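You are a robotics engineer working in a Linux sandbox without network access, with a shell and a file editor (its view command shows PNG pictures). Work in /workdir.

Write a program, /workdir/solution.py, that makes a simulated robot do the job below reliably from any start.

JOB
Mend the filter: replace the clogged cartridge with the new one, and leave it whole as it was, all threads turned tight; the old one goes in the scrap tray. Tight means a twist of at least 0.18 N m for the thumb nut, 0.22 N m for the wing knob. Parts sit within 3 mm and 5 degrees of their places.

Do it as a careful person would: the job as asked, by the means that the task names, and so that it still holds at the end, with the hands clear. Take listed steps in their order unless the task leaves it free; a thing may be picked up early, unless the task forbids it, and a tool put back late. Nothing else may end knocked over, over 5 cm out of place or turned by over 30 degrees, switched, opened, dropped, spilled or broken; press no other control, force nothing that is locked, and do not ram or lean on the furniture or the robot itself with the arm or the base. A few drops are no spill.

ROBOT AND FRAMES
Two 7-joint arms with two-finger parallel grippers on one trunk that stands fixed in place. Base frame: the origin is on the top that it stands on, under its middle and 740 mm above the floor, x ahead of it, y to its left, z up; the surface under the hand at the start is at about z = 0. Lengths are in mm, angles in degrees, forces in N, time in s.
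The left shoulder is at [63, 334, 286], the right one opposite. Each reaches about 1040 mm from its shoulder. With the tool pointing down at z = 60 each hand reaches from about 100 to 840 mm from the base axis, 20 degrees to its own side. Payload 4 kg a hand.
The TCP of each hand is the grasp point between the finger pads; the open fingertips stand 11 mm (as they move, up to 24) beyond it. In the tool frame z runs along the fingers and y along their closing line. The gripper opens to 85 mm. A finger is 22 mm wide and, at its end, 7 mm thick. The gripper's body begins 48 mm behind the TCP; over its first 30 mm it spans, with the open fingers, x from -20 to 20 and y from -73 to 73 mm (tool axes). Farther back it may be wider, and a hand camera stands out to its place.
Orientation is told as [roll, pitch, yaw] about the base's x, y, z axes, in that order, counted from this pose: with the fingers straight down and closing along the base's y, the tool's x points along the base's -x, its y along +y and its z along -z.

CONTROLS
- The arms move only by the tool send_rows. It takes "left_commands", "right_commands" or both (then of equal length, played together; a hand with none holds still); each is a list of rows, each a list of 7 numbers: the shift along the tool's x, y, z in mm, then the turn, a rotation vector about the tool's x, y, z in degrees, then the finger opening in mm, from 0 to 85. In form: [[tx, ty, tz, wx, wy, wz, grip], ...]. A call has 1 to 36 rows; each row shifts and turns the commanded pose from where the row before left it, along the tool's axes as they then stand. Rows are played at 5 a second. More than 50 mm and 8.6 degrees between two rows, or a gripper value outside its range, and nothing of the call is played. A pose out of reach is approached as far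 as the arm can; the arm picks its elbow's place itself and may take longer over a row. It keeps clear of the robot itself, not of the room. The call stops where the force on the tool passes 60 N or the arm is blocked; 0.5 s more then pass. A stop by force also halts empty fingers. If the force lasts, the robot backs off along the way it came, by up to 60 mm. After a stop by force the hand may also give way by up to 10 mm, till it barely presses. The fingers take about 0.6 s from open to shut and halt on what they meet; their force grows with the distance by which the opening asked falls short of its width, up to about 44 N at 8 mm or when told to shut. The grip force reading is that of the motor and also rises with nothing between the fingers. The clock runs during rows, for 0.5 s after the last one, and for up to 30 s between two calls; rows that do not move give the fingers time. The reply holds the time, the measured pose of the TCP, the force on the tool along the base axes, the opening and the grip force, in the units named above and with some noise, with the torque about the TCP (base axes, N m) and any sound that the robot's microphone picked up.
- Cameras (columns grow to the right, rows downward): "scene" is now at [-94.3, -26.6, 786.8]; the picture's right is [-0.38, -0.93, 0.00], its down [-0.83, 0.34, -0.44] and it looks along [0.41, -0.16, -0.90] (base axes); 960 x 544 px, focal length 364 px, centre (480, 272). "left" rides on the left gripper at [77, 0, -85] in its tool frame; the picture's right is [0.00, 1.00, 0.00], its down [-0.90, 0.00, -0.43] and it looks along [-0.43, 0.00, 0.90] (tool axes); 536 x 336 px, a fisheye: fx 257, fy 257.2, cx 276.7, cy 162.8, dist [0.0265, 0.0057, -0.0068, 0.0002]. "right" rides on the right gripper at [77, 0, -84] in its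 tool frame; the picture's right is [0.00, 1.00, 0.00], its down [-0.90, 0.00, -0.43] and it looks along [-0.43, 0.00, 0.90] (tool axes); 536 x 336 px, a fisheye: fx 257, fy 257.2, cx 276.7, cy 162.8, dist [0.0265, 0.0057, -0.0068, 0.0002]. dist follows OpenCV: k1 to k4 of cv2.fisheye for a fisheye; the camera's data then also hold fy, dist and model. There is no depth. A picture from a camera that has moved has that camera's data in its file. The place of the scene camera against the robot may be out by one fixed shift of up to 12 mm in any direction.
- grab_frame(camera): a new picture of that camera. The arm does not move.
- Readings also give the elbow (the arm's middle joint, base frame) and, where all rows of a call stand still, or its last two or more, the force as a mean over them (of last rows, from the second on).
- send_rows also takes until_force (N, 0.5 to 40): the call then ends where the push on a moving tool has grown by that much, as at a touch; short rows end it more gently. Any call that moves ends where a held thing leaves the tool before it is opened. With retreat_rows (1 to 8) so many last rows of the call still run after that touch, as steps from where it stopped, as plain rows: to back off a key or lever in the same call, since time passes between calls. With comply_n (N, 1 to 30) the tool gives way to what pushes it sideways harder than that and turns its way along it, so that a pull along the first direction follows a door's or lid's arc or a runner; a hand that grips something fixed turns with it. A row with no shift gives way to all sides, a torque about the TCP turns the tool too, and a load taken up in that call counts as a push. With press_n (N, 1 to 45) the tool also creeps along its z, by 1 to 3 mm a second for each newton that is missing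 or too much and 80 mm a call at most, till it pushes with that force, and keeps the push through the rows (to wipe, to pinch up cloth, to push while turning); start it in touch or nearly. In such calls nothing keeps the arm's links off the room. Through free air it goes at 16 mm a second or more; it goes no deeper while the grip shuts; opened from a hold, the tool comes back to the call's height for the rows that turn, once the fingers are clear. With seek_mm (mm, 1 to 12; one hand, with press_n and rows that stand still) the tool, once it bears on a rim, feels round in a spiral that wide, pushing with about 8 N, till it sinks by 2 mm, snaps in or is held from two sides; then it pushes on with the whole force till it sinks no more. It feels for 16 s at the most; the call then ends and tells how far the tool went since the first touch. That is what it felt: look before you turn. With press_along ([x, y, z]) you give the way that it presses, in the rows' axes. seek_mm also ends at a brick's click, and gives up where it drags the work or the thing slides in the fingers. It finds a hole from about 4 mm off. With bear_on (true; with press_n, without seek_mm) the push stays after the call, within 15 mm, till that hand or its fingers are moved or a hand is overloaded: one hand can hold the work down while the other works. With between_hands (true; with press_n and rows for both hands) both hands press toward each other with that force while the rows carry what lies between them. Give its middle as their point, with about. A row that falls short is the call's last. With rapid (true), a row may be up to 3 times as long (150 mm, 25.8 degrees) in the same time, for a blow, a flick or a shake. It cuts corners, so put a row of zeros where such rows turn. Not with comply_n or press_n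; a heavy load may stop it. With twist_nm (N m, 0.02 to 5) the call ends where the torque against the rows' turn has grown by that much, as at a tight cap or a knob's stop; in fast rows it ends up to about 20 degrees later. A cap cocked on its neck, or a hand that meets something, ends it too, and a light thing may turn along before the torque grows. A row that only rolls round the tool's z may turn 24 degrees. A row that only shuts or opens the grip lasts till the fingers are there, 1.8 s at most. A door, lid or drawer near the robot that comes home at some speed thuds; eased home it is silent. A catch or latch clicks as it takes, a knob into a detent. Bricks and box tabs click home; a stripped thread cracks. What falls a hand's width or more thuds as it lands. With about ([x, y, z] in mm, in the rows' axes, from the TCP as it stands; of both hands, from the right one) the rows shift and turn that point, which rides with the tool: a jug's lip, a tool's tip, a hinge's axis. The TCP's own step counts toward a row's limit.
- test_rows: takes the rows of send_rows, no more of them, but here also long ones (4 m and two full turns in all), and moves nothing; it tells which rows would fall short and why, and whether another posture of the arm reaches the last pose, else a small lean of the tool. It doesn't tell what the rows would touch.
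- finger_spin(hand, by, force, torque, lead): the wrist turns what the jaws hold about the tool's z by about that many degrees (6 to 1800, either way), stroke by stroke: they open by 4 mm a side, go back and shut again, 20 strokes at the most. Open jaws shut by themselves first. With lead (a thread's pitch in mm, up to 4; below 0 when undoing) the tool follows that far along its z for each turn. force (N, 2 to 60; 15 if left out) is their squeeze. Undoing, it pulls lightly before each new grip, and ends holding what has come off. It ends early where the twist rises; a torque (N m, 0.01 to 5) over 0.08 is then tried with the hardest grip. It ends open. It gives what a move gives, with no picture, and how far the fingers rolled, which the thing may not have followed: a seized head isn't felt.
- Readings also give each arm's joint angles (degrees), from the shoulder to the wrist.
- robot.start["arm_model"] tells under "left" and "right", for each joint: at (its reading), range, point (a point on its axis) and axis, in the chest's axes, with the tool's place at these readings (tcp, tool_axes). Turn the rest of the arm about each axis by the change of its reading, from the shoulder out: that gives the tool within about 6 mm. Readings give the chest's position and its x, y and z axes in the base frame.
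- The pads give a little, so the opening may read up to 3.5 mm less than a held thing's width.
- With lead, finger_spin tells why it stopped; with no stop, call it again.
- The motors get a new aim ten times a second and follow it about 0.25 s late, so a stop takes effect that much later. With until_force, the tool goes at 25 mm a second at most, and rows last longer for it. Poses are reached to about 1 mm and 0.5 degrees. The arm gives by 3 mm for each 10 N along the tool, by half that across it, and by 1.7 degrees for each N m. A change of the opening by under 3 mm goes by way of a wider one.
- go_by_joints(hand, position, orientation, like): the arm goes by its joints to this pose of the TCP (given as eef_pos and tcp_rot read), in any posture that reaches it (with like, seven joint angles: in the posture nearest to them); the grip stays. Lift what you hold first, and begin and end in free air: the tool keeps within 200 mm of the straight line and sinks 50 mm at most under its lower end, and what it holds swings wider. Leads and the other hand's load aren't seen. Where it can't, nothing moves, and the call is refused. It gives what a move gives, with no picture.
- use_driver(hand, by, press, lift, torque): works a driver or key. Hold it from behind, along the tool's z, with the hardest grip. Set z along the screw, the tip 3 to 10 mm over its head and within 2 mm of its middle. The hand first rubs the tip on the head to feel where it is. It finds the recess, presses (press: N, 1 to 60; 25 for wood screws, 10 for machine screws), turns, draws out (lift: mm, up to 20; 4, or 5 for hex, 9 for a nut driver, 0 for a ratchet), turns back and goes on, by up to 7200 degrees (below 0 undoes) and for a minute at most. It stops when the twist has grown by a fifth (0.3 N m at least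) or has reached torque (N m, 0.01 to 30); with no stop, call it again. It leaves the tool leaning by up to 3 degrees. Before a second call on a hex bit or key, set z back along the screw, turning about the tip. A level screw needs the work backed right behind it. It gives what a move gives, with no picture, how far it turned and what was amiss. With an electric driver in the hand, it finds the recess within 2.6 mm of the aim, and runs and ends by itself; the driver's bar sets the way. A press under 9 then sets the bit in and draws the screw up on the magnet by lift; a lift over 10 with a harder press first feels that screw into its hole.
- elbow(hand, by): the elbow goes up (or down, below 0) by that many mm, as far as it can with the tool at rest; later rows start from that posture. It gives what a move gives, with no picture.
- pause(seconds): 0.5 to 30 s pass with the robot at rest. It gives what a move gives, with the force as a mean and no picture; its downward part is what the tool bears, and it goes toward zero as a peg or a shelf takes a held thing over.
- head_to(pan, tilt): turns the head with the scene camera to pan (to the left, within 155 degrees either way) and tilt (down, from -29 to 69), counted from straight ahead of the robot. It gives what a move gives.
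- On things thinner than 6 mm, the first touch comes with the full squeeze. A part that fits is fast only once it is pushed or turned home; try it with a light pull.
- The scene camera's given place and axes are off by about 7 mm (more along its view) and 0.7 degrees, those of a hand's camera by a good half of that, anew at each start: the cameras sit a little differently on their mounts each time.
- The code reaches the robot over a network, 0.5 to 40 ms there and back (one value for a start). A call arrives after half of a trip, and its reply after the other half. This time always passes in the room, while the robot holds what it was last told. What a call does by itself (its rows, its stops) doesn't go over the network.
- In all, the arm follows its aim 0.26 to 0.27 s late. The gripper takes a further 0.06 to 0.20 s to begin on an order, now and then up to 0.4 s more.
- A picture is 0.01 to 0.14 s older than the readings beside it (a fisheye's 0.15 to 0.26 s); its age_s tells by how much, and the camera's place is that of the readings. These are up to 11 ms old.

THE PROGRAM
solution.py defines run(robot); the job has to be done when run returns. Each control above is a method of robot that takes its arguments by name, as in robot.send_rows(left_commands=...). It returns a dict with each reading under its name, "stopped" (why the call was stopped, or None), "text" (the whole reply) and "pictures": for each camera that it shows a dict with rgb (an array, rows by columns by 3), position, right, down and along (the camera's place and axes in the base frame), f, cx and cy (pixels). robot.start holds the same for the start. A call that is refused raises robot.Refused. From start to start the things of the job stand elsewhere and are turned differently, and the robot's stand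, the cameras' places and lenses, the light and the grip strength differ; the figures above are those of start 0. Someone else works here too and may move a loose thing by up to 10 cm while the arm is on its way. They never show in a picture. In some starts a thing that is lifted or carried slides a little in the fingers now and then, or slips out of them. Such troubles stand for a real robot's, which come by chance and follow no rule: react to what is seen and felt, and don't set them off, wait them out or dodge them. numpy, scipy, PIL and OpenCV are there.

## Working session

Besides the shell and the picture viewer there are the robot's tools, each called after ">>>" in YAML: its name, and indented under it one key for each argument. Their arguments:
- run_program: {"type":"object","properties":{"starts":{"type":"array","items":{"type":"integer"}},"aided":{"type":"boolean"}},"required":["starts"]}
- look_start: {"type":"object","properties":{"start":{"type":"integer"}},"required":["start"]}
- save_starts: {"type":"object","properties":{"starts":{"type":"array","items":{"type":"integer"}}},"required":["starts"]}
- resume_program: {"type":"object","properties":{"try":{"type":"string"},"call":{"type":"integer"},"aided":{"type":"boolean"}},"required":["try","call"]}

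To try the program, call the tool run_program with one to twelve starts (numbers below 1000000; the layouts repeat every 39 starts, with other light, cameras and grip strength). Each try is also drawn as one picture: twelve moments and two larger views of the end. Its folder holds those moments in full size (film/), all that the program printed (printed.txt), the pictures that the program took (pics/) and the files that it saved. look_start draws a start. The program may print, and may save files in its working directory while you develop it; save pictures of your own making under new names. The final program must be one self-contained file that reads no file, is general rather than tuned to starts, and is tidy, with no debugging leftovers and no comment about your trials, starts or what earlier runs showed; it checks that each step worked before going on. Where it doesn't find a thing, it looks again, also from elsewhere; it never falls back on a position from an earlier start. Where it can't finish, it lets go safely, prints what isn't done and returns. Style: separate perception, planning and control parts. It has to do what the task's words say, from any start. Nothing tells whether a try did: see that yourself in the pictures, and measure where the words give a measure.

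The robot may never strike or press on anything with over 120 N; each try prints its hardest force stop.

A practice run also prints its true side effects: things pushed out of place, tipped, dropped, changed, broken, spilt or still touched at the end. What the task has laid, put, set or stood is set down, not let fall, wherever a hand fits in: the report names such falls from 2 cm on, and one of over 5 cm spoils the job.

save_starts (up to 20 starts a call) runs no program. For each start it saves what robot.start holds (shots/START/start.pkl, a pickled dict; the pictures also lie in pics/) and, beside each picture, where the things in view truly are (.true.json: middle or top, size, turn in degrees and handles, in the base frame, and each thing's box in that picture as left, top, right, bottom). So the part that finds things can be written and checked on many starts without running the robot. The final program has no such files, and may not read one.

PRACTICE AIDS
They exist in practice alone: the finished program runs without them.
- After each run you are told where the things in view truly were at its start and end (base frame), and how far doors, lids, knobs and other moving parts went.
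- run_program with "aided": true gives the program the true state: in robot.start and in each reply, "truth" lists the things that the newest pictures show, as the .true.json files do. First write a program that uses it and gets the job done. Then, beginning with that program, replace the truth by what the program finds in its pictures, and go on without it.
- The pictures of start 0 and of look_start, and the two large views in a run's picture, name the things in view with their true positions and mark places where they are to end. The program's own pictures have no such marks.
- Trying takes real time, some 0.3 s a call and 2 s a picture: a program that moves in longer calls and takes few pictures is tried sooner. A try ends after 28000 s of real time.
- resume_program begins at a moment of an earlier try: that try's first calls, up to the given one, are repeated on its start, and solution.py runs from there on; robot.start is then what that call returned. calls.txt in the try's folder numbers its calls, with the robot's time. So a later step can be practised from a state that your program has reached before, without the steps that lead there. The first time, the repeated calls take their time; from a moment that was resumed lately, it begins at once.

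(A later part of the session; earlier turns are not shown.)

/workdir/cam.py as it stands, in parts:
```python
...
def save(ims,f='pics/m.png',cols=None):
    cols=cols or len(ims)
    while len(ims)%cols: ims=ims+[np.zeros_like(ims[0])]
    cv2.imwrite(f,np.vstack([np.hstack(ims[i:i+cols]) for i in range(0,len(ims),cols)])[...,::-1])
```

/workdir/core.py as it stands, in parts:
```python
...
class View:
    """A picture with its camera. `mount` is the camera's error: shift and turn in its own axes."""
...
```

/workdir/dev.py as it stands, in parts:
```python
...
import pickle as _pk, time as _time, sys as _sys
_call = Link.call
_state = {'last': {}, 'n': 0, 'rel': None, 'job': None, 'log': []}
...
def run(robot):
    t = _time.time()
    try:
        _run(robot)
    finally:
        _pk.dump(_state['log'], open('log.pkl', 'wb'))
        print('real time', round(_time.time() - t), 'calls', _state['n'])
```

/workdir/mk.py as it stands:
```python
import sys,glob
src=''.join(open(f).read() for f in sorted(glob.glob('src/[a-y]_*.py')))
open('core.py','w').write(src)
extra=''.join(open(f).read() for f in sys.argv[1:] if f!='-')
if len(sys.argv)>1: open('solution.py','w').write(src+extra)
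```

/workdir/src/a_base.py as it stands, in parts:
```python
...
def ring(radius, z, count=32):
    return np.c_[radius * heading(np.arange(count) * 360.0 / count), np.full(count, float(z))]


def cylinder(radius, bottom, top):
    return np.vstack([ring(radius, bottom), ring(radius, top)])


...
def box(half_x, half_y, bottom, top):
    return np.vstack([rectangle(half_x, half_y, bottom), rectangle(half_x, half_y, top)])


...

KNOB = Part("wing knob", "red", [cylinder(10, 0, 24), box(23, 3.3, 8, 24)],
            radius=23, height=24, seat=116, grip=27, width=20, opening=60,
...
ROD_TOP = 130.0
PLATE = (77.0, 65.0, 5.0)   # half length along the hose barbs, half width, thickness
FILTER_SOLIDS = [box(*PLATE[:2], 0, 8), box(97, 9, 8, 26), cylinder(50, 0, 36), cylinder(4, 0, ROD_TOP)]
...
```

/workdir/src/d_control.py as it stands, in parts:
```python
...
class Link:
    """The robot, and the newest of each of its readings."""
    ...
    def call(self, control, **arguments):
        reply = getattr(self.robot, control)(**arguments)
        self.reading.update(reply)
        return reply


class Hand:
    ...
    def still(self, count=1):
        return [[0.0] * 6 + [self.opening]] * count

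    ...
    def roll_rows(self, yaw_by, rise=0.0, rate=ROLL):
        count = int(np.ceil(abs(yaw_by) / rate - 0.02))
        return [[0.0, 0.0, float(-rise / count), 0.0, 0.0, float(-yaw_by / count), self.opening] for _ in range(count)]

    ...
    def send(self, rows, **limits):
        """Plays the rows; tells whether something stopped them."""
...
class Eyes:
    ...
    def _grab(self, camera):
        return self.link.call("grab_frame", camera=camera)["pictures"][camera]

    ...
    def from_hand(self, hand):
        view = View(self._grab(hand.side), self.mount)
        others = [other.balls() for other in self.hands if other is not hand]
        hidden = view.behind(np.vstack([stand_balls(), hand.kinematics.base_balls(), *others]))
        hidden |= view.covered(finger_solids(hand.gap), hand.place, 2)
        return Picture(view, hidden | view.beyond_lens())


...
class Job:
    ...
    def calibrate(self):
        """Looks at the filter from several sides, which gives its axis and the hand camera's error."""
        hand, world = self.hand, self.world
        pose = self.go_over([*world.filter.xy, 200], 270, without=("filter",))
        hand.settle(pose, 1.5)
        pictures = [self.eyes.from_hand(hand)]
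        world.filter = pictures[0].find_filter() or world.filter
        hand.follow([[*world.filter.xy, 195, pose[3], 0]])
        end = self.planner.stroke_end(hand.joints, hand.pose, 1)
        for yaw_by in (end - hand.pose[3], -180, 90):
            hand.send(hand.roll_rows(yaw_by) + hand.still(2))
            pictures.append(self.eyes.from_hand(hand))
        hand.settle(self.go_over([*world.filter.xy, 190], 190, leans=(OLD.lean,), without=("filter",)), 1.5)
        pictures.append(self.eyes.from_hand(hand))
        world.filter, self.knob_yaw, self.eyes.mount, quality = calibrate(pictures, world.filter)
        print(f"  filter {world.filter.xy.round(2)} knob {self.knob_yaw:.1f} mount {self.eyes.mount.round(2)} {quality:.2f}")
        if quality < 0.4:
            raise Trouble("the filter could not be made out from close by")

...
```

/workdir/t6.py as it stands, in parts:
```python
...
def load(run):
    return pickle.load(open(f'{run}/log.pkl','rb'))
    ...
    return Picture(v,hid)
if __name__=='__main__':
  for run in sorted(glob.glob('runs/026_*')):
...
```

View /workdir/pics/m.png

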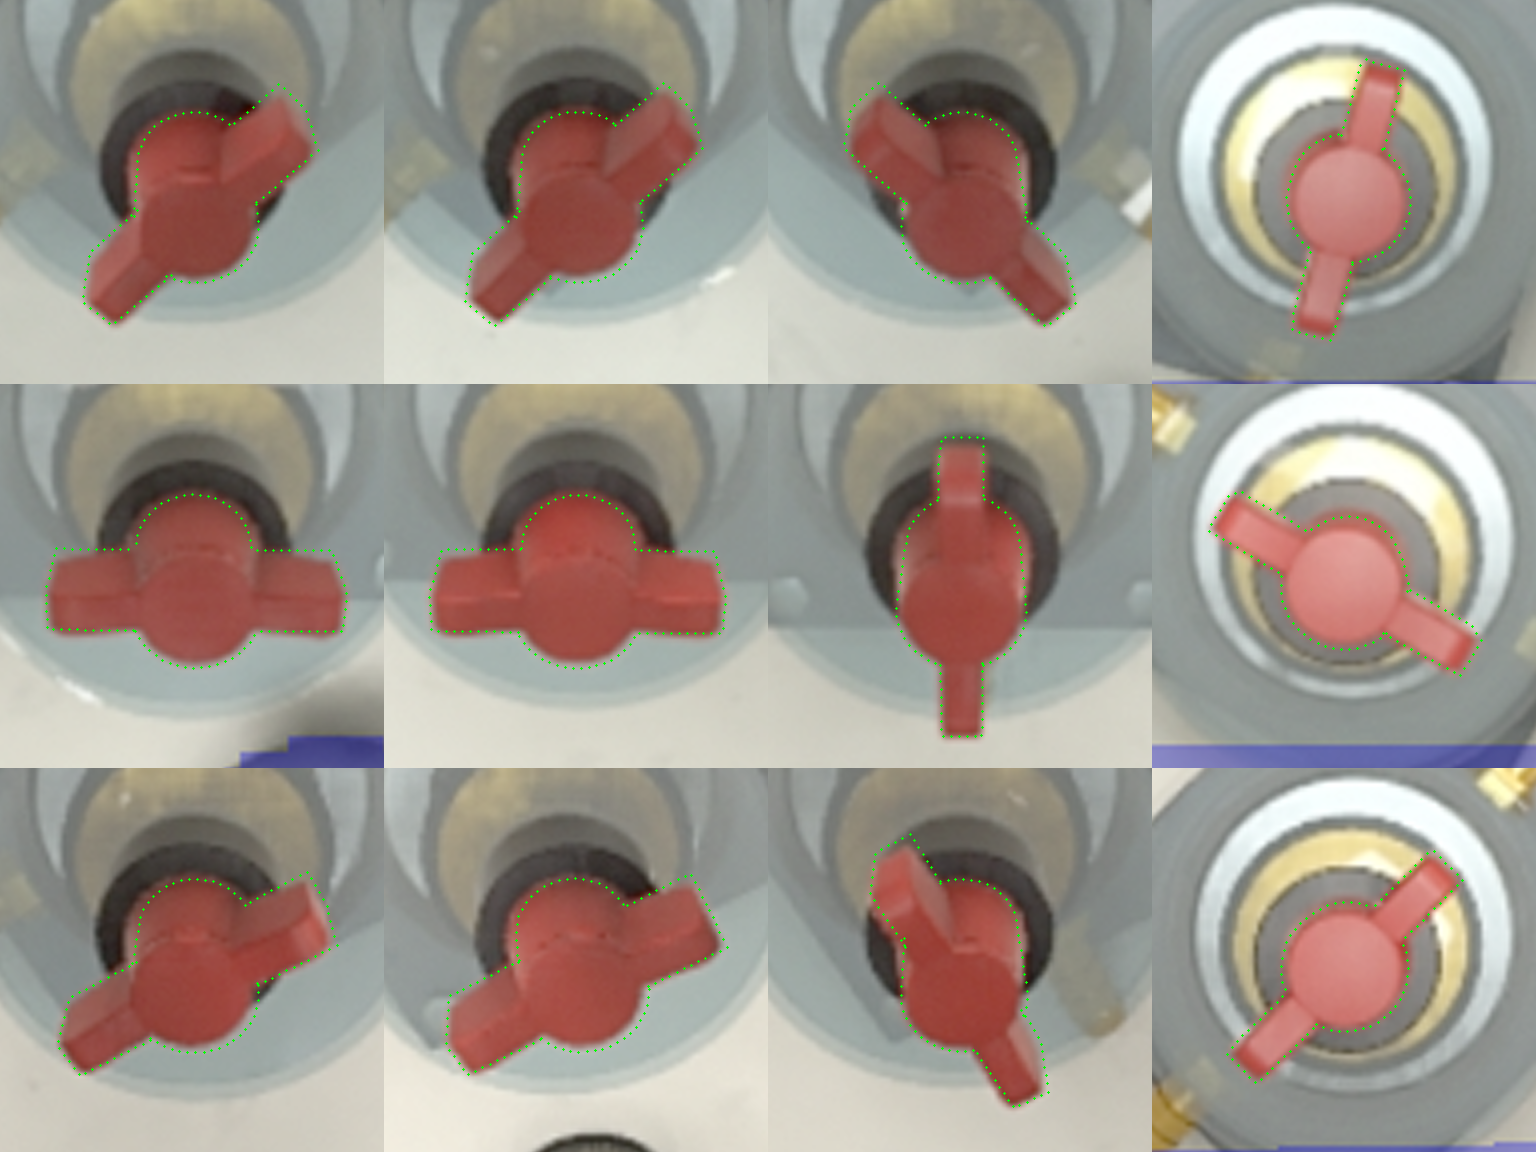

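```bash
cd /workdir; python3 - <<'EOF'
s=open('src/a_base.py').read()
s=s.replace("PLATE = (77.0, 65.0, 5.0)","PLATE = (75.0, 65.0, 5.0)")
s=s.replace('[cylinder(10, 0, 24), box(23, 3.3, 8, 24)]','[np.vstack([ring(11, 0), ring(9, 24)]), np.vstack([box(20, 3, 8, 24), box(22.5, 3, 10, 22)])]')
open('src/a_base.py','w').write(s)
s=open('src/d_control.py').read()
s=s.replace('''        view = View(self._grab(hand.side), self.mount)
''','''        self.link.call("pause", seconds=0.5)
        view = View(self._grab(hand.side), self.mount)
''')
s=s.replace("hand.send(hand.roll_rows(yaw_by) + hand.still(2))","hand.send(hand.roll_rows(yaw_by))")
open('src/d_control.py','w').write(s)
s=open('dev.py').read()
s=s.replace("_call = Link.call",'''import builtins as _b
_dbg = []
def print(*a):
    line = ' '.join(map(str, a)); _dbg.append(line)
    if line.startswith(('Stopped', 'real', '!')): _b.print(line[:230])
_call = Link.call''')
s=s.replace("        print('real time', round(_time.time() - t), 'calls', _state['n'])","        print('real time', round(_time.time() - t), 'calls', _state['n'])\n        open('debug.txt', 'w').write('\\n'.join(_dbg) + '\\n')")
open('dev.py','w').write(s)
EOF
python3 mk.py dev.py; python3 -c "import solution"
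```

```text
(no output)
```

>>> run_program:
  starts: [0,1,2,6,7,9]
  aided: true

```text
start 0: the program ran to its end; ended at 396 s after 177 calls; force stops 0; side effects: filter old is still touched; picture: runs/027_start0/film.png
truly, at the start (base frame, mm): new cartridge middle [389.0, -147.0, 20.0], turned -105.0 degrees; filter bowl middle [215.0, 0.0, 72.0], turned -90.0 degrees; thumb nut middle [215.0, 0.0, 84.0], turned -90.0 degrees; wing knob middle [215.0, 0.0, 128.0], turned -90.0 degrees; clogged cartridge middle [215.0, 0.0, 55.0], turned -90.0 degrees; scrap tray top [270.0, -320.0, 4.0], turned -90.0 degrees; leaflet middle [579.0, -115.0, 133.0], turned -89.0 degrees; scrap tray middle [270.0, -320.0, 20.0], turned -90.0 degrees
truly, at the end (base frame, mm): new cartridge middle [389.0, -147.0, 20.0], turned -105.0 degrees; filter bowl middle [351.0, 160.0, 44.0], turned -45.0 degrees; thumb nut middle [272.0, -159.0, 10.0], turned -68.0 degrees; wing knob middle [157.0, -159.0, 12.0], turned -74.0 degrees; clogged cartridge middle [274.0, -448.0, 250.0], turned -29.0 degrees; scrap tray top [270.0, -320.0, 4.0], turned -90.0 degrees; scrap tray middle [270.0, -320.0, 20.0], turned -90.0 degrees
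Stopped: the scrap tray is nowhere in sight. Not done: put the clogged cartridge in the scrap tray; fit the new cartridge; turn the thumb nut tight; fit the bowl; turn the wing knob tight; draw back.
real time 614 calls 177

start 1: the program ran to its end; ended at 521 s after 224 calls; force stops 0; side effects: filter old is still touched; picture: runs/027_start1/film.png
truly, at the start (base frame, mm): new cartridge middle [139.0, -63.0, 20.0], turned -36.0 degrees; filter bowl middle [215.0, 100.0, 72.0], turned -90.0 degrees; thumb nut middle [215.0, 100.0, 84.0], turned -90.0 degrees; wing knob middle [215.0, 100.0, 128.0], turned -90.0 degrees; clogged cartridge middle [215.0, 100.0, 55.0], turned -90.0 degrees; scrap tray top [270.0, -220.0, 4.0], turned -90.0 degrees; leaflet middle [528.0, 110.0, 133.0], turned -92.0 degrees; scrap tray middle [270.0, -220.0, 20.0], turned -90.0 degrees
truly, at the end (base frame, mm): new cartridge middle [139.0, -63.0, 20.0], turned -36.0 degrees; filter bowl middle [214.0, 290.0, 44.0], turned -113.0 degrees; thumb nut middle [92.0, 145.0, 10.0], turned 8.0 degrees; wing knob middle [273.0, -59.0, 12.0], turned -87.0 degrees; clogged cartridge middle [266.0, -224.0, 243.0], turned -165.0 degrees; scrap tray top [270.0, -220.0, 4.0], turned -90.0 degrees; scrap tray middle [270.0, -220.0, 20.0], turned -90.0 degrees; leaflet middle [528.0, 110.0, 133.0], turned -92.0 degrees
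Stopped: the scrap tray could not be reached. Not done: put the clogged cartridge in the scrap tray; fit the new cartridge; turn the thumb nut tight; fit the bowl; turn the wing knob tight; draw back.
real time 924 calls 224

start 2: the program ran to its end; ended at 486 s after 237 calls; force stops 0; side effects: filter old is still touched; picture: runs/027_start2/film.png
truly, at the start (base frame, mm): new cartridge middle [299.0, -164.0, 20.0], turned -22.0 degrees; filter bowl middle [215.0, 0.0, 72.0], turned -90.0 degrees; thumb nut middle [215.0, 0.0, 84.0], turned -90.0 degrees; wing knob middle [215.0, 0.0, 128.0], turned -90.0 degrees; clogged cartridge middle [215.0, 0.0, 55.0], turned -90.0 degrees; scrap tray top [270.0, -320.0, 4.0], turned -90.0 degrees; leaflet middle [631.0, 102.0, 133.0], turned -99.0 degrees; scrap tray middle [270.0, -320.0, 20.0], turned -90.0 degrees
truly, at the end (base frame, mm): new cartridge middle [299.0, -164.0, 20.0], turned -22.0 degrees; filter bowl middle [350.0, 161.0, 44.0], turned -75.0 degrees; thumb nut middle [157.0, -162.0, 10.0], turned -142.0 degrees; wing knob middle [363.0, 25.0, 12.0], turned -23.0 degrees; clogged cartridge middle [269.0, -187.0, 253.0], turned -13.0 degrees; scrap tray top [270.0, -320.0, 4.0], turned -90.0 degrees; scrap tray middle [270.0, -320.0, 20.0], turned -90.0 degrees
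Stopped: the scrap tray could not be reached. Not done: put the clogged cartridge in the scrap tray; fit the new cartridge; turn the thumb nut tight; fit the bowl; turn the wing knob tight; draw back.
real time 847 calls 237

start 6: the program ran to its end; ended at 370 s after 155 calls; force stops 0; side effects: filter old is still touched; picture: runs/027_start6/film.png
truly, at the start (base frame, mm): new cartridge middle [659.0, 60.0, 20.0], turned -165.0 degrees; filter bowl middle [600.0, -85.0, 72.0], turned 0.0 degrees; thumb nut middle [600.0, -85.0, 84.0], turned 0.0 degrees; wing knob middle [600.0, -85.0, 128.0], turned 0.0 degrees; clogged cartridge middle [600.0, -85.0, 55.0], turned 0.0 degrees; scrap tray top [920.0, -30.0, 4.0], turned 0.0 degrees; leaflet middle [544.0, 310.0, 133.0], turned -16.0 degrees
truly, at the end (base frame, mm): new cartridge middle [659.0, 60.0, 20.0], turned -165.0 degrees; filter bowl middle [422.0, -150.0, 44.0], turned 1.0 degrees; thumb nut middle [547.0, 57.0, 10.0], turned 22.0 degrees; wing knob middle [572.0, -233.0, 12.0], turned 31.0 degrees; clogged cartridge middle [926.0, -30.0, 253.0], turned 61.0 degrees; scrap tray top [920.0, -30.0, 4.0], turned 0.0 degrees; scrap tray middle [920.0, -30.0, 20.0], turned 0.0 degrees; leaflet middle [544.0, 310.0, 133.0], turned -16.0 degrees
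Stopped: there is no safe way for the arm. Not done: put the clogged cartridge in the scrap tray; fit the new cartridge; turn the thumb nut tight; fit the bowl; turn the wing knob tight; draw back.
real time 583 calls 155

start 7: the program ran to its end; ended at 509 s after 241 calls; force stops 0; side effects: none; picture: runs/027_start7/film.png
truly, at the start (base frame, mm): new cartridge middle [58.0, 94.0, 20.0], turned -90.0 degrees; filter bowl middle [215.0, 100.0, 72.0], turned -90.0 degrees; thumb nut middle [215.0, 100.0, 84.0], turned -90.0 degrees; wing knob middle [215.0, 100.0, 128.0], turned -90.0 degrees; clogged cartridge middle [215.0, 100.0, 55.0], turned -90.0 degrees; scrap tray top [270.0, -220.0, 4.0], turned -90.0 degrees; scrap tray middle [270.0, -220.0, 20.0], turned -90.0 degrees; leaflet middle [533.0, 171.0, 133.0], turned -96.0 degrees
truly, at the end (base frame, mm): new cartridge middle [58.0, 94.0, 20.0], turned -90.0 degrees; filter bowl middle [215.0, 289.0, 44.0], turned -134.0 degrees; thumb nut middle [336.0, 144.0, 10.0], turned 29.0 degrees; wing knob middle [273.0, -59.0, 12.0], turned -106.0 degrees; clogged cartridge middle [270.0, -217.0, 24.0], turned 45.0 degrees; scrap tray top [270.0, -220.0, 4.0], turned -90.0 degrees; scrap tray middle [270.0, -220.0, 20.0], turned -90.0 degrees; leaflet middle [533.0, 171.0, 133.0], turned -96.0 degrees
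Stopped: the new cartridge could not be picked up. Not done: fit the new cartridge; turn the thumb nut tight; fit the bowl; turn the wing knob tight; draw back.
real time 758 calls 241

start 9: the program ran to its end; ended at 405 s after 171 calls; force stops 0; side effects: none; picture: runs/027_start9/film.png
truly, at the start (base frame, mm): new cartridge middle [309.0, -149.0, 20.0], turned -89.0 degrees; filter bowl middle [185.0, -200.0, 72.0], turned 90.0 degrees; thumb nut middle [185.0, -200.0, 84.0], turned 90.0 degrees; wing knob middle [185.0, -200.0, 128.0], turned 90.0 degrees; clogged cartridge middle [185.0, -200.0, 55.0], turned 90.0 degrees; scrap tray top [130.0, 120.0, 4.0], turned 90.0 degrees
truly, at the end (base frame, mm): new cartridge middle [309.0, -149.0, 20.0], turned -89.0 degrees; filter bowl middle [279.0, -36.0, 44.0], turned 84.0 degrees; thumb nut middle [411.0, -160.0, 10.0], turned 98.0 degrees; wing knob middle [390.0, -26.0, 12.0], turned 136.0 degrees; clogged cartridge middle [236.0, 177.0, 20.0], turned 136.0 degrees; scrap tray top [130.0, 120.0, 4.0], turned 90.0 degrees; leaflet middle [-195.0, -135.0, 133.0], turned 99.0 degrees; scrap tray middle [130.0, 120.0, 20.0], turned 90.0 degrees
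Stopped: the left arm fell short of its aim. Not done: put the clogged cartridge in the scrap tray; fit the new cartridge; turn the thumb nut tight; fit the bowl; turn the wing knob tight; draw back.
real time 662 calls 171
```

```bash
cd /workdir; cat runs/027_start0/debug.txt | cut -c1-200
```

```text
find the filter (0 s)
  scene: scrap tray [ 270. -310.] 0.75
  scene: new cartridge [ 387. -136.] 0.87
  route to [209.  10. 200.] yaw 135 lean 0 cost 8
  route to [214.  -1. 190.] yaw 60 lean 35 cost 47
  filter [215.     0.58] knob 90.4 mount [1.91 1.   1.7  0.21 0.24 0.03] 0.95
  scene: scrap tray [ 275. -319.] 0.75
  scene: new cartridge [ 392. -145.] 0.87
take off the wing knob (32 s)
  route to [215.   1. 143.] yaw 90 lean 0 cost 11
    [call 31 t=48.1] in hand wing knob: [ -0.8   0.1 -15.    0. ] tcp z 143.0 gap 19.8
  risen 0.25 z 143.3 F [-1.7 -4.4 -0.6] gap 19.8
  risen 0.75 z 145.1 F [ 2.5 -2.2 -2.1] gap 19.8
  risen 1.25 z 143.8 F [ 1.6 -3.3 -3.6] gap 19.8
  risen 1.75 z 143.9 F [ 3.3 -3.  -5.3] gap 19.8
  risen 2.25 z 143.9 F [ 5.9 -3.6 -3.3] gap 19.8
  risen 2.75 z 144.6 F [ 1.9 -4.5 -5.1] gap 19.8
  risen 3.25 z 144.9 F [ 2.   0.  -5.7] gap 19.8
    [call 40] left off aim 4.6 mm 0.4 deg, 23 rows, q [112.3  33.5  68.8 117.3 -38.3  55.6 -24.1] ["left joints allow a turn about the tool's z of: [310.0, -50.0]"]
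  risen 3.75 z 144.4 F [  4.6  -2.7 -10.2] gap 19.8
    [call 41] left off aim 4.7 mm 0.4 deg, 23 rows, q [112.2  33.1  68.6 117.5 -38.1  55.3 -23.9] ["left joints allow a turn about the tool's z of: [310.0, -50.0]"]
  risen 4.25 z 144.8 F [ 5.4 -4.3 -4.3] gap 19.8
    [call 42] left off aim 4.6 mm 0.3 deg, 23 rows, q [112.   33.   68.3 117.3 -37.7  55.4 -24.4] ["left joints allow a turn about the tool's z of: [310.0, -50.0]"]
  risen 4.75 z 145.5 F [ 2.  -3.9 -3.2] gap 19.8
    [call 43] left off aim 4.6 mm 0.5 deg, 23 rows, q [112.   32.6  68.  117.4 -37.4  55.1 -24.3] ["left joints allow a turn about the tool's z of: [310.0, -50.0]"]
  risen 5.25 z 145.9 F [ 5.3 -4.4 -3.7] gap 19.8
    [call 44] left off aim 5.2 mm 0.4 deg, 23 rows, q [112.   32.8  68.  117.3 -37.4  55.1 -24.6] ["left joints allow a turn about the tool's z of: [310.0, -50.0]"]
  risen 5.75 z 145.9 F [ 4.9 -2.7 -5.7] gap 19.8
    [call 45] left off aim 4.1 mm 0.5 deg, 23 rows, q [112.2  32.4  68.  117.3 -36.8  55.1 -25.4] ["left joints allow a turn about the tool's z of: [310.0, -50.0]"]
  risen 6.25 z 147.4 F [ 3.3 -1.5  0.4] gap 19.8
    [call 46] left off aim 4.6 mm 0.5 deg, 1 rows, q [112.5  32.2  68.2 117.1 -36.4  55.4 -25.7] ["left joints allow a turn about the tool's z of: [320.0, -60.0]"]
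    [call 47 t=149.8] in hand wing knob: [  1.4   0.4 -11.4   0. ] tcp z 180.4 gap 19.8
    [call 47] left off aim 4.3 mm 0.2 deg, 8 rows, q [115.5  29.2  71.4 114.3 -32.   59.8 -29.6] ["left joints allow a turn about the tool's z of: [240.0, -60.0]"]
    [call 48] left off aim 4.3 mm 0.3 deg, 1 rows, q [114.4  29.9  70.3 114.8 -32.9  58.8 -28.8] ["left joints allow a turn about the tool's z of: [240.0, -60.0]"]
  route to [ 157. -159.   27.] yaw 105 lean 0 cost 16
    [call 52] left off aim 4.7 mm 0.1 deg, 16 rows, q [ 87.1  41.1  13.4  94.5 -12.   45.8   6. ] ["left joints allow a turn about the tool's z of: [230.0, -130.0]"]
    [call 53] left off aim 4.7 mm 0.2 deg, 4 rows, q [ 86.4  44.5  12.2  95.5 -12.7  41.3   6.4] ["left joints allow a turn about the tool's z of: [230.0, -120.0]"]
  hand: wing knob [ 157.1 -158.5] 107 0.84
take off the bowl (167 s)
  route to [215.   1. 127.] yaw 106 lean 0 cost 8
    [call 77 t=182.9] in hand filter bowl: [ -0.3  -0.3 -54.4   0. ] tcp z 126.4 gap 32.8
  route to [350. 161.  99.] yaw 151 lean 0 cost 11
  hand: bowl [350.2 161. ] -2 0.96
take off the thumb nut (201 s)
  route to [215.   1. 104.] yaw 136 lean 0 cost 9
    [call 104 t=214.2] in hand thumb nut: [ -0.1   0.1 -20.1   0. ] tcp z 104.1 gap 25.7
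  risen 0.16 z 104.3 F [ 0.3 -3.  -4.1] gap 25.7
  risen 0.78 z 104.7 F [ 1.8 -1.4 -9.4] gap 25.7
  risen 1.41 z 105.5 F [-0.3  4.  -9.9] gap 25.7
  risen 2.03 z 106.6 F [ 2.3  2.2 -8.5] gap 25.7
  risen 2.66 z 108.0 F [-1.7  3.4 -8. ] gap 25.7
  risen 3.28 z 109.2 F [-2.3  0.3 -6.7] gap 25.7
  risen 3.91 z 108.8 F [  1.5   2.5 -10.1] gap 25.7
  risen 4.53 z 111.2 F [-2.6 -0.4 -6.6] gap 25.7
  risen 5.16 z 111.8 F [ 1.1  3.9 -4.5] gap 25.7
  risen 5.78 z 113.5 F [ 2.5  2.6 -3.5] gap 25.3
  risen 6.41 z 114.3 F [-2.   0.4 -4.2] gap 25.3
  risen 7.03 z 114.9 F [ 2.9  0.9 -9.6] gap 25.3
    [call 118 t=311.7] MOVED thumb nut: [215.0, 0.0, 92.0] -> [215.0, -1.0, 95.0] tilt 1 yaw -22.0 [214.4  -0.7 118.4]
    [call 118] left off aim 4.8 mm 0.5 deg, 23 rows, q [103.3  30.6  53.4 119.1 -33.9  46.5 -30.3] ["left joints allow a turn about the tool's z of: [310.0, -90.0]"]
  risen 7.66 z 118.4 F [ 1.7  2.2 -0.1] gap 23.4
    [call 119 t=312.8] MOVED thumb nut: [215.0, -1.0, 95.0] -> [215.0, -1.0, 106.0] tilt 0 yaw -23.0 [215.3  -0.5 128.6]
    [call 120 t=315.0] in hand thumb nut: [  0.3   0.2 -23.3   1. ] tcp z 159.3 gap 23.4
    [call 121] left off aim 4.1 mm 0.2 deg, 4 rows, q [108.7  23.5  59.  113.7 -23.9  56.3 -38.5] ["left joints allow a turn about the tool's z of: [240.0, -110.0]"]
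  route to [ 273. -159.   29.] yaw 136 lean 0 cost 13
    [call 125] left off aim 4.6 mm 0.3 deg, 12 rows, q [ 77.5  44.2  18.9  86.1 -16.2  52.5  -9. ] ["left joints allow a turn about the tool's z of: [240.0, -200.0]"]
    [call 126] left off aim 5.1 mm 0.3 deg, 4 rows, q [ 76.8  47.2  17.7  87.2 -17.   48.3  -8.4] ["left joints allow a turn about the tool's z of: [240.0, -200.0]"]
  hand: thumb nut [ 271.5 -158.3] 0 0.91
put the clogged cartridge in the scrap tray (331 s)
  route to [215.   1.  62.] yaw 46 lean 35 cost 90
    [call 148 t=349.6] in hand clogged cartridge: [-0.2  0.1 -7.6  0. ] tcp z 62.6 gap 54.4
  route to [ 275. -319.   31.] yaw 91 lean 35 cost 377
    [call 155 t=361.0] in hand clogged cartridge: [ 1.3  0.8 -8.6  4. ] tcp z 151.6 gap 54.4
  hand: scrap tray None None 0.00
  route to [ 275. -319.  260.] yaw 91 lean 20 cost 15
    [call 158 t=364.7] in hand clogged cartridge: [ 3.1  0.3 -7.7 11. ] tcp z 262.7 gap 54.4
  hand: scrap tray [ 266.4 -462.4] 90 0.01
  route to [ 405. -319.  260.] yaw 151 lean 50 cost 630
    [call 162 t=370.8] in hand clogged cartridge: [-0.2 -1.1 -8.5 19. ] tcp z 258.5 gap 54.4
  hand: scrap tray None None 0.00
  route to [ 275. -189.  260.] yaw 136 lean 20 cost 72
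    [call 166 t=378.2] in hand clogged cartridge: [ 3.6 -1.2 -8.1 11. ] tcp z 258.1 gap 54.4
    [call 167 t=379.0] in hand clogged cartridge: [ 3.8  0.5 -8.3 11. ] tcp z 260.3 gap 54.4
  hand: scrap tray [ 269.4 -320.1] 90 0.45
  route to [ 145. -319.  260.] yaw 31 lean 50 cost 816
    [call 170 t=386.1] in hand clogged cartridge: [ 0.1  1.2 -8.5 19. ] tcp z 260.5 gap 54.4
  hand: scrap tray None None 0.00
  route to [ 275. -449.  260.] yaw 106 lean 35 cost 535
    [call 174 t=393.8] in hand clogged cartridge: [ 0.5  1.3 -9.1  4. ] tcp z 260.1 gap 54.4
  hand: scrap tray None None 0.00
Stopped: the scrap tray is nowhere in sight. Not done: put the clogged cartridge in the scrap tray; fit the new cartridge; turn the thumb nut tight; fit the bowl; turn the wing knob tight; draw back.
real time 614 calls 177
```

```bash
cd /workdir; cat > lg.py <<'EOF'
# montage of logged pictures: lg.py run first last [cols]
from t6 import *
def annotate(im,text):
    im=np.ascontiguousarray(im); cv2.putText(im,text,(4,14),0,.5,(255,0,0),1); return im
if __name__=='__main__':
    L=load('runs/'+sys.argv[1]); a,b=int(sys.argv[2]),int(sys.argv[3])
    ims=[annotate(cv2.resize((255*(np.asarray(e['pic']['rgb'])/255)**.75).astype(np.uint8),(536,336)),f"{e['n']} {e['where']} {e['part']}") for e in L if a<=e['n']<=b]
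    save(ims,cols=int(sys.argv[4]) if len(sys.argv)>4 else 3)
EOF
python3 lg.py 027_start0 20 177 4; for s in 1 2 6 7 9; do echo == $s; grep -v "off aim [45]\.\|risen" runs/027_start$s/debug.txt | sed -n '/put the clogged/,$p' | cut -c1-260 | head -24; done
```

```text
== 1
put the clogged cartridge in the scrap tray (337 s)
  route to [215. 100.  62.] yaw -45 lean 35 cost 58
    [call 140 t=354.2] in hand clogged cartridge: [ 0.6 -0.1 -6.7  0. ] tcp z 61.7 gap 54.4
  route to [ 271. -218.   31.] yaw 89 lean 35 cost 95
  hand: scrap tray None None 0.00
  route to [ 271. -218.  260.] yaw -166 lean 20 cost 38
    [call 151 t=378.9] in hand clogged cartridge: [ -0.6   3.  -10.8  11. ] tcp z 261.8 gap 54.4
    [call 152 t=379.6] in hand clogged cartridge: [  3.3   0.2 -11.1  11. ] tcp z 260.1 gap 54.4
  hand: scrap tray [ 267.5 -221.9] 90 0.75
  route to [ 267. -222.   31.] yaw 90 lean 35 cost 88
    [call 156 t=388.1] in hand clogged cartridge: [  0.3  -0.1 -11.6   4. ] tcp z 149.6 gap 54.4
  hand: scrap tray None None 0.00
  route to [ 267. -222.  260.] yaw -180 lean 20 cost 44
    [call 159 t=394.4] in hand clogged cartridge: [  0.    3.4 -10.1  11. ] tcp z 260.1 gap 54.4
    [call 160 t=395.4] in hand clogged cartridge: [  3.4  -0.  -10.1  11. ] tcp z 260.1 gap 54.4
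  hand: scrap tray [ 202.8 -223.1] 95 0.14
  route to [ 397. -222.  260.] yaw -180 lean 20 cost 16
  hand: scrap tray None None 0.00
  route to [267. -92. 260.] yaw -135 lean 20 cost 19
    [call 166 t=404.0] in hand clogged cartridge: [  1.9   2.2 -10.3  11. ] tcp z 260.3 gap 54.4
    [call 167 t=405.0] in hand clogged cartridge: [  2.9  -0.1 -10.3  11. ] tcp z 260.3 gap 54.4
  hand: scrap tray None None 0.00
  route to [ 137. -222.  260.] yaw 105 lean 20 cost 136
    [call 169 t=410.4] in hand clogged cartridge: [ -1.4  -2.9 -10.6  11. ] tcp z 260.6 gap 54.4
== 2
put the clogged cartridge in the scrap tray (326 s)
  route to [215.   0.  62.] yaw 45 lean 35 cost 71
    [call 143 t=342.6] in hand clogged cartridge: [-0.2 -0.1 -7.2  0. ] tcp z 62.2 gap 54.4
  route to [ 272. -318.   31.] yaw 90 lean 35 cost 466
  hand: scrap tray None None 0.00
  route to [ 272. -318.  260.] yaw 90 lean 20 cost 12
    [call 154 t=358.9] in hand clogged cartridge: [ 1.9 -0.2 -7.2 15. ] tcp z 259.2 gap 54.4
  hand: scrap tray [ 265.6 -253.8] 94 0.26
  route to [ 402. -318.  260.] yaw 150 lean 50 cost 462
    [call 157 t=364.2] in hand clogged cartridge: [-1.1 -1.8 -6.8 15. ] tcp z 259.8 gap 54.4
    [call 158 t=365.2] in hand clogged cartridge: [-2.2  0.1 -6.7 15. ] tcp z 259.7 gap 54.4
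  hand: scrap tray None None 0.00
  route to [ 272. -188.  260.] yaw 120 lean 20 cost 29
    [call 161 t=371.5] in hand clogged cartridge: [ 1.7 -0.7 -7.4 15. ] tcp z 259.4 gap 54.4
  hand: scrap tray [ 269.7 -319.3] 90 0.64
  route to [ 270. -319.   31.] yaw 90 lean 35 cost 506
    [call 164 t=375.4] in hand clogged cartridge: [ 0.2  0.5 -7.6  0. ] tcp z 149.6 gap 54.4
  hand: scrap tray None None 0.00
  route to [ 270. -319.  260.] yaw 90 lean 20 cost 10
    [call 168 t=382.2] in hand clogged cartridge: [ 1.4  0.2 -7.2 15. ] tcp z 259.2 gap 54.4
  hand: scrap tray [ 268.3 -261.7] 92 0.27
  route to [ 400. -319.  260.] yaw 150 lean 50 cost 428
    [call 171 t=387.8] in hand clogged cartridge: [-1.1 -1.8 -7.4 15. ] tcp z 259.4 gap 54.4
    [call 172 t=388.8] in hand clogged cartridge: [-2.   0.3 -7.3 15. ] tcp z 259.3 gap 54.4
== 6
put the clogged cartridge in the scrap tray (335 s)
  route to [600. -85.  62.] yaw 149 lean 35 cost 40
    [call 141 t=351.2] in hand clogged cartridge: [-1.2  0.5 -7.3  0. ] tcp z 62.3 gap 56.3
  route to [924. -32.  31.] yaw -180 lean 45 cost 101
    [call 148 t=362.6] in hand clogged cartridge: [-1.8 -0.6 -7.1 10. ] tcp z 149.1 gap 56.3
  hand: scrap tray None None 0.00
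  route to [924. -32. 260.] yaw -150 lean 50 cost 249
    [call 152 t=367.9] in hand clogged cartridge: [-1.8 -1.6 -6.7 15. ] tcp z 260.7 gap 56.3
    [call 154 t=369.7] in hand clogged cartridge: [-2.3  0.1 -6.8 15. ] tcp z 259.8 gap 56.3
  hand: scrap tray None None 0.00
  route to [1054.  -32.  260.] yaw -150 lean 50 cost 846265
Stopped: there is no safe way for the arm. Not done: put the clogged cartridge in the scrap tray; fit the new cartridge; turn the thumb nut tight; fit the bowl; turn the wing knob tight; draw back.
real time 583 calls 155
== 7
put the clogged cartridge in the scrap tray (365 s)
  route to [215.  99.  62.] yaw -45 lean 35 cost 63
    [call 170 t=381.8] in hand clogged cartridge: [-0.6  0.1 -6.6  0. ] tcp z 62.6 gap 54.5
  route to [ 270. -230.   31.] yaw 90 lean 35 cost 101
    [call 176 t=396.1] in hand clogged cartridge: [-1.5  0.4 -9.3  4. ] tcp z 151.3 gap 54.5
    [call 177 t=397.1] in hand clogged cartridge: [ 1.3  0.8 -9.3  4. ] tcp z 151.3 gap 54.5
  hand: scrap tray None None 0.00
  route to [ 270. -230.  260.] yaw 165 lean 20 cost 55
    [call 179 t=402.1] in hand clogged cartridge: [ 1.2  3.6 -8.7 12. ] tcp z 260.7 gap 54.5
    [call 180 t=403.1] in hand clogged cartridge: [ 3.  -0.7 -8.6 12. ] tcp z 260.6 gap 54.5
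  hand: scrap tray [ 267.2 -219.1] 90 0.74
  route to [ 267. -219.   31.] yaw 90 lean 35 cost 80
    [call 183 t=408.8] in hand clogged cartridge: [ 0.1 -1.2 -9.   4. ] tcp z 151.0 gap 54.5
  hand: scrap tray [ 270.2 -218.7] 90 0.83
    [call 186 t=410.6] in hand clogged cartridge: [ 1.1  0.4 -9.3  4. ] tcp z 151.3 gap 54.5
    [call 191 t=415.9] in hand clogged cartridge: [ 1.2  0.1 -9.3  2. ] tcp z 34.3 gap 54.5
fit the new cartridge (421 s)
  route to [52. 90. 27.] yaw 45 lean 35 cost 270
  hand: new cartridge [58.3 94. ] 0 0.52
  route to [ 52.  90. 260.] yaw -75 lean 20 cost 27
  hand: new cartridge [58.2 92.9] 0 1.00
  route to [58. 93. 27.] yaw 45 lean 35 cost 158
  hand: new cartridge [58.1 94.2] 0 0.58
  hand: new cartridge [57.5 93.5] 0 0.52
== 9
put the clogged cartridge in the scrap tray (341 s)
  route to [ 184. -200.   62.] yaw 45 lean 35 cost 98
    [call 138 t=356.1] in hand clogged cartridge: [ 1.6 -0.1 -7.2  0. ] tcp z 62.2 gap 54.4
  route to [139. 127.  31.] yaw -0 lean 35 cost 86
  hand: scrap tray None None 0.00
  route to [139. 127. 260.] yaw 45 lean 20 cost 47
    [call 147 t=370.7] in hand clogged cartridge: [ 1.6  2.  -6.3 15. ] tcp z 261.3 gap 54.4
    [call 148 t=371.7] in hand clogged cartridge: [ 3.  -0.1 -7.  15. ] tcp z 261.0 gap 54.4
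  hand: scrap tray [112.7  83.6] 161 0.06
  route to [269. 127. 260.] yaw 120 lean 20 cost 20
    [call 150 t=376.2] in hand clogged cartridge: [ 0.6  2.8 -6.8 14. ] tcp z 260.8 gap 54.4
    [call 151 t=377.2] in hand clogged cartridge: [ 2.9  0.1 -7.  14. ] tcp z 261.0 gap 54.4
  hand: scrap tray [133.   92.6] 87 0.07
  route to [139. 257. 260.] yaw -0 lean 20 cost 587
    [call 153 send_rows] stopped=stopped in row 9 (left hand): the held thing left the tool; the commanded pose is now the measured one heard=thud []
    [call 153 t=380.6] in hand clogged cartridge: [ -10.8  -16.5 -241.6    0. ] tcp z 261.6 gap 0.2
  the clogged cartridge slipped from the fingers
  route to [ 184. -200.  260.] yaw 72 lean 20 cost 8
  hand: clogged cartridge [-148.7 -149.1] 7 0.27
  route to [ 314. -200.  260.] yaw 102 lean 20 cost 7
  hand: clogged cartridge [-125.2 -167.3] 39 0.15
  route to [184. -70. 260.] yaw 102 lean 20 cost 3
  hand: clogged cartridge [-238.9  -21.1] 13 0.61
  route to [-239.  -21.   27.] yaw -108 lean 35 cost 5238
```

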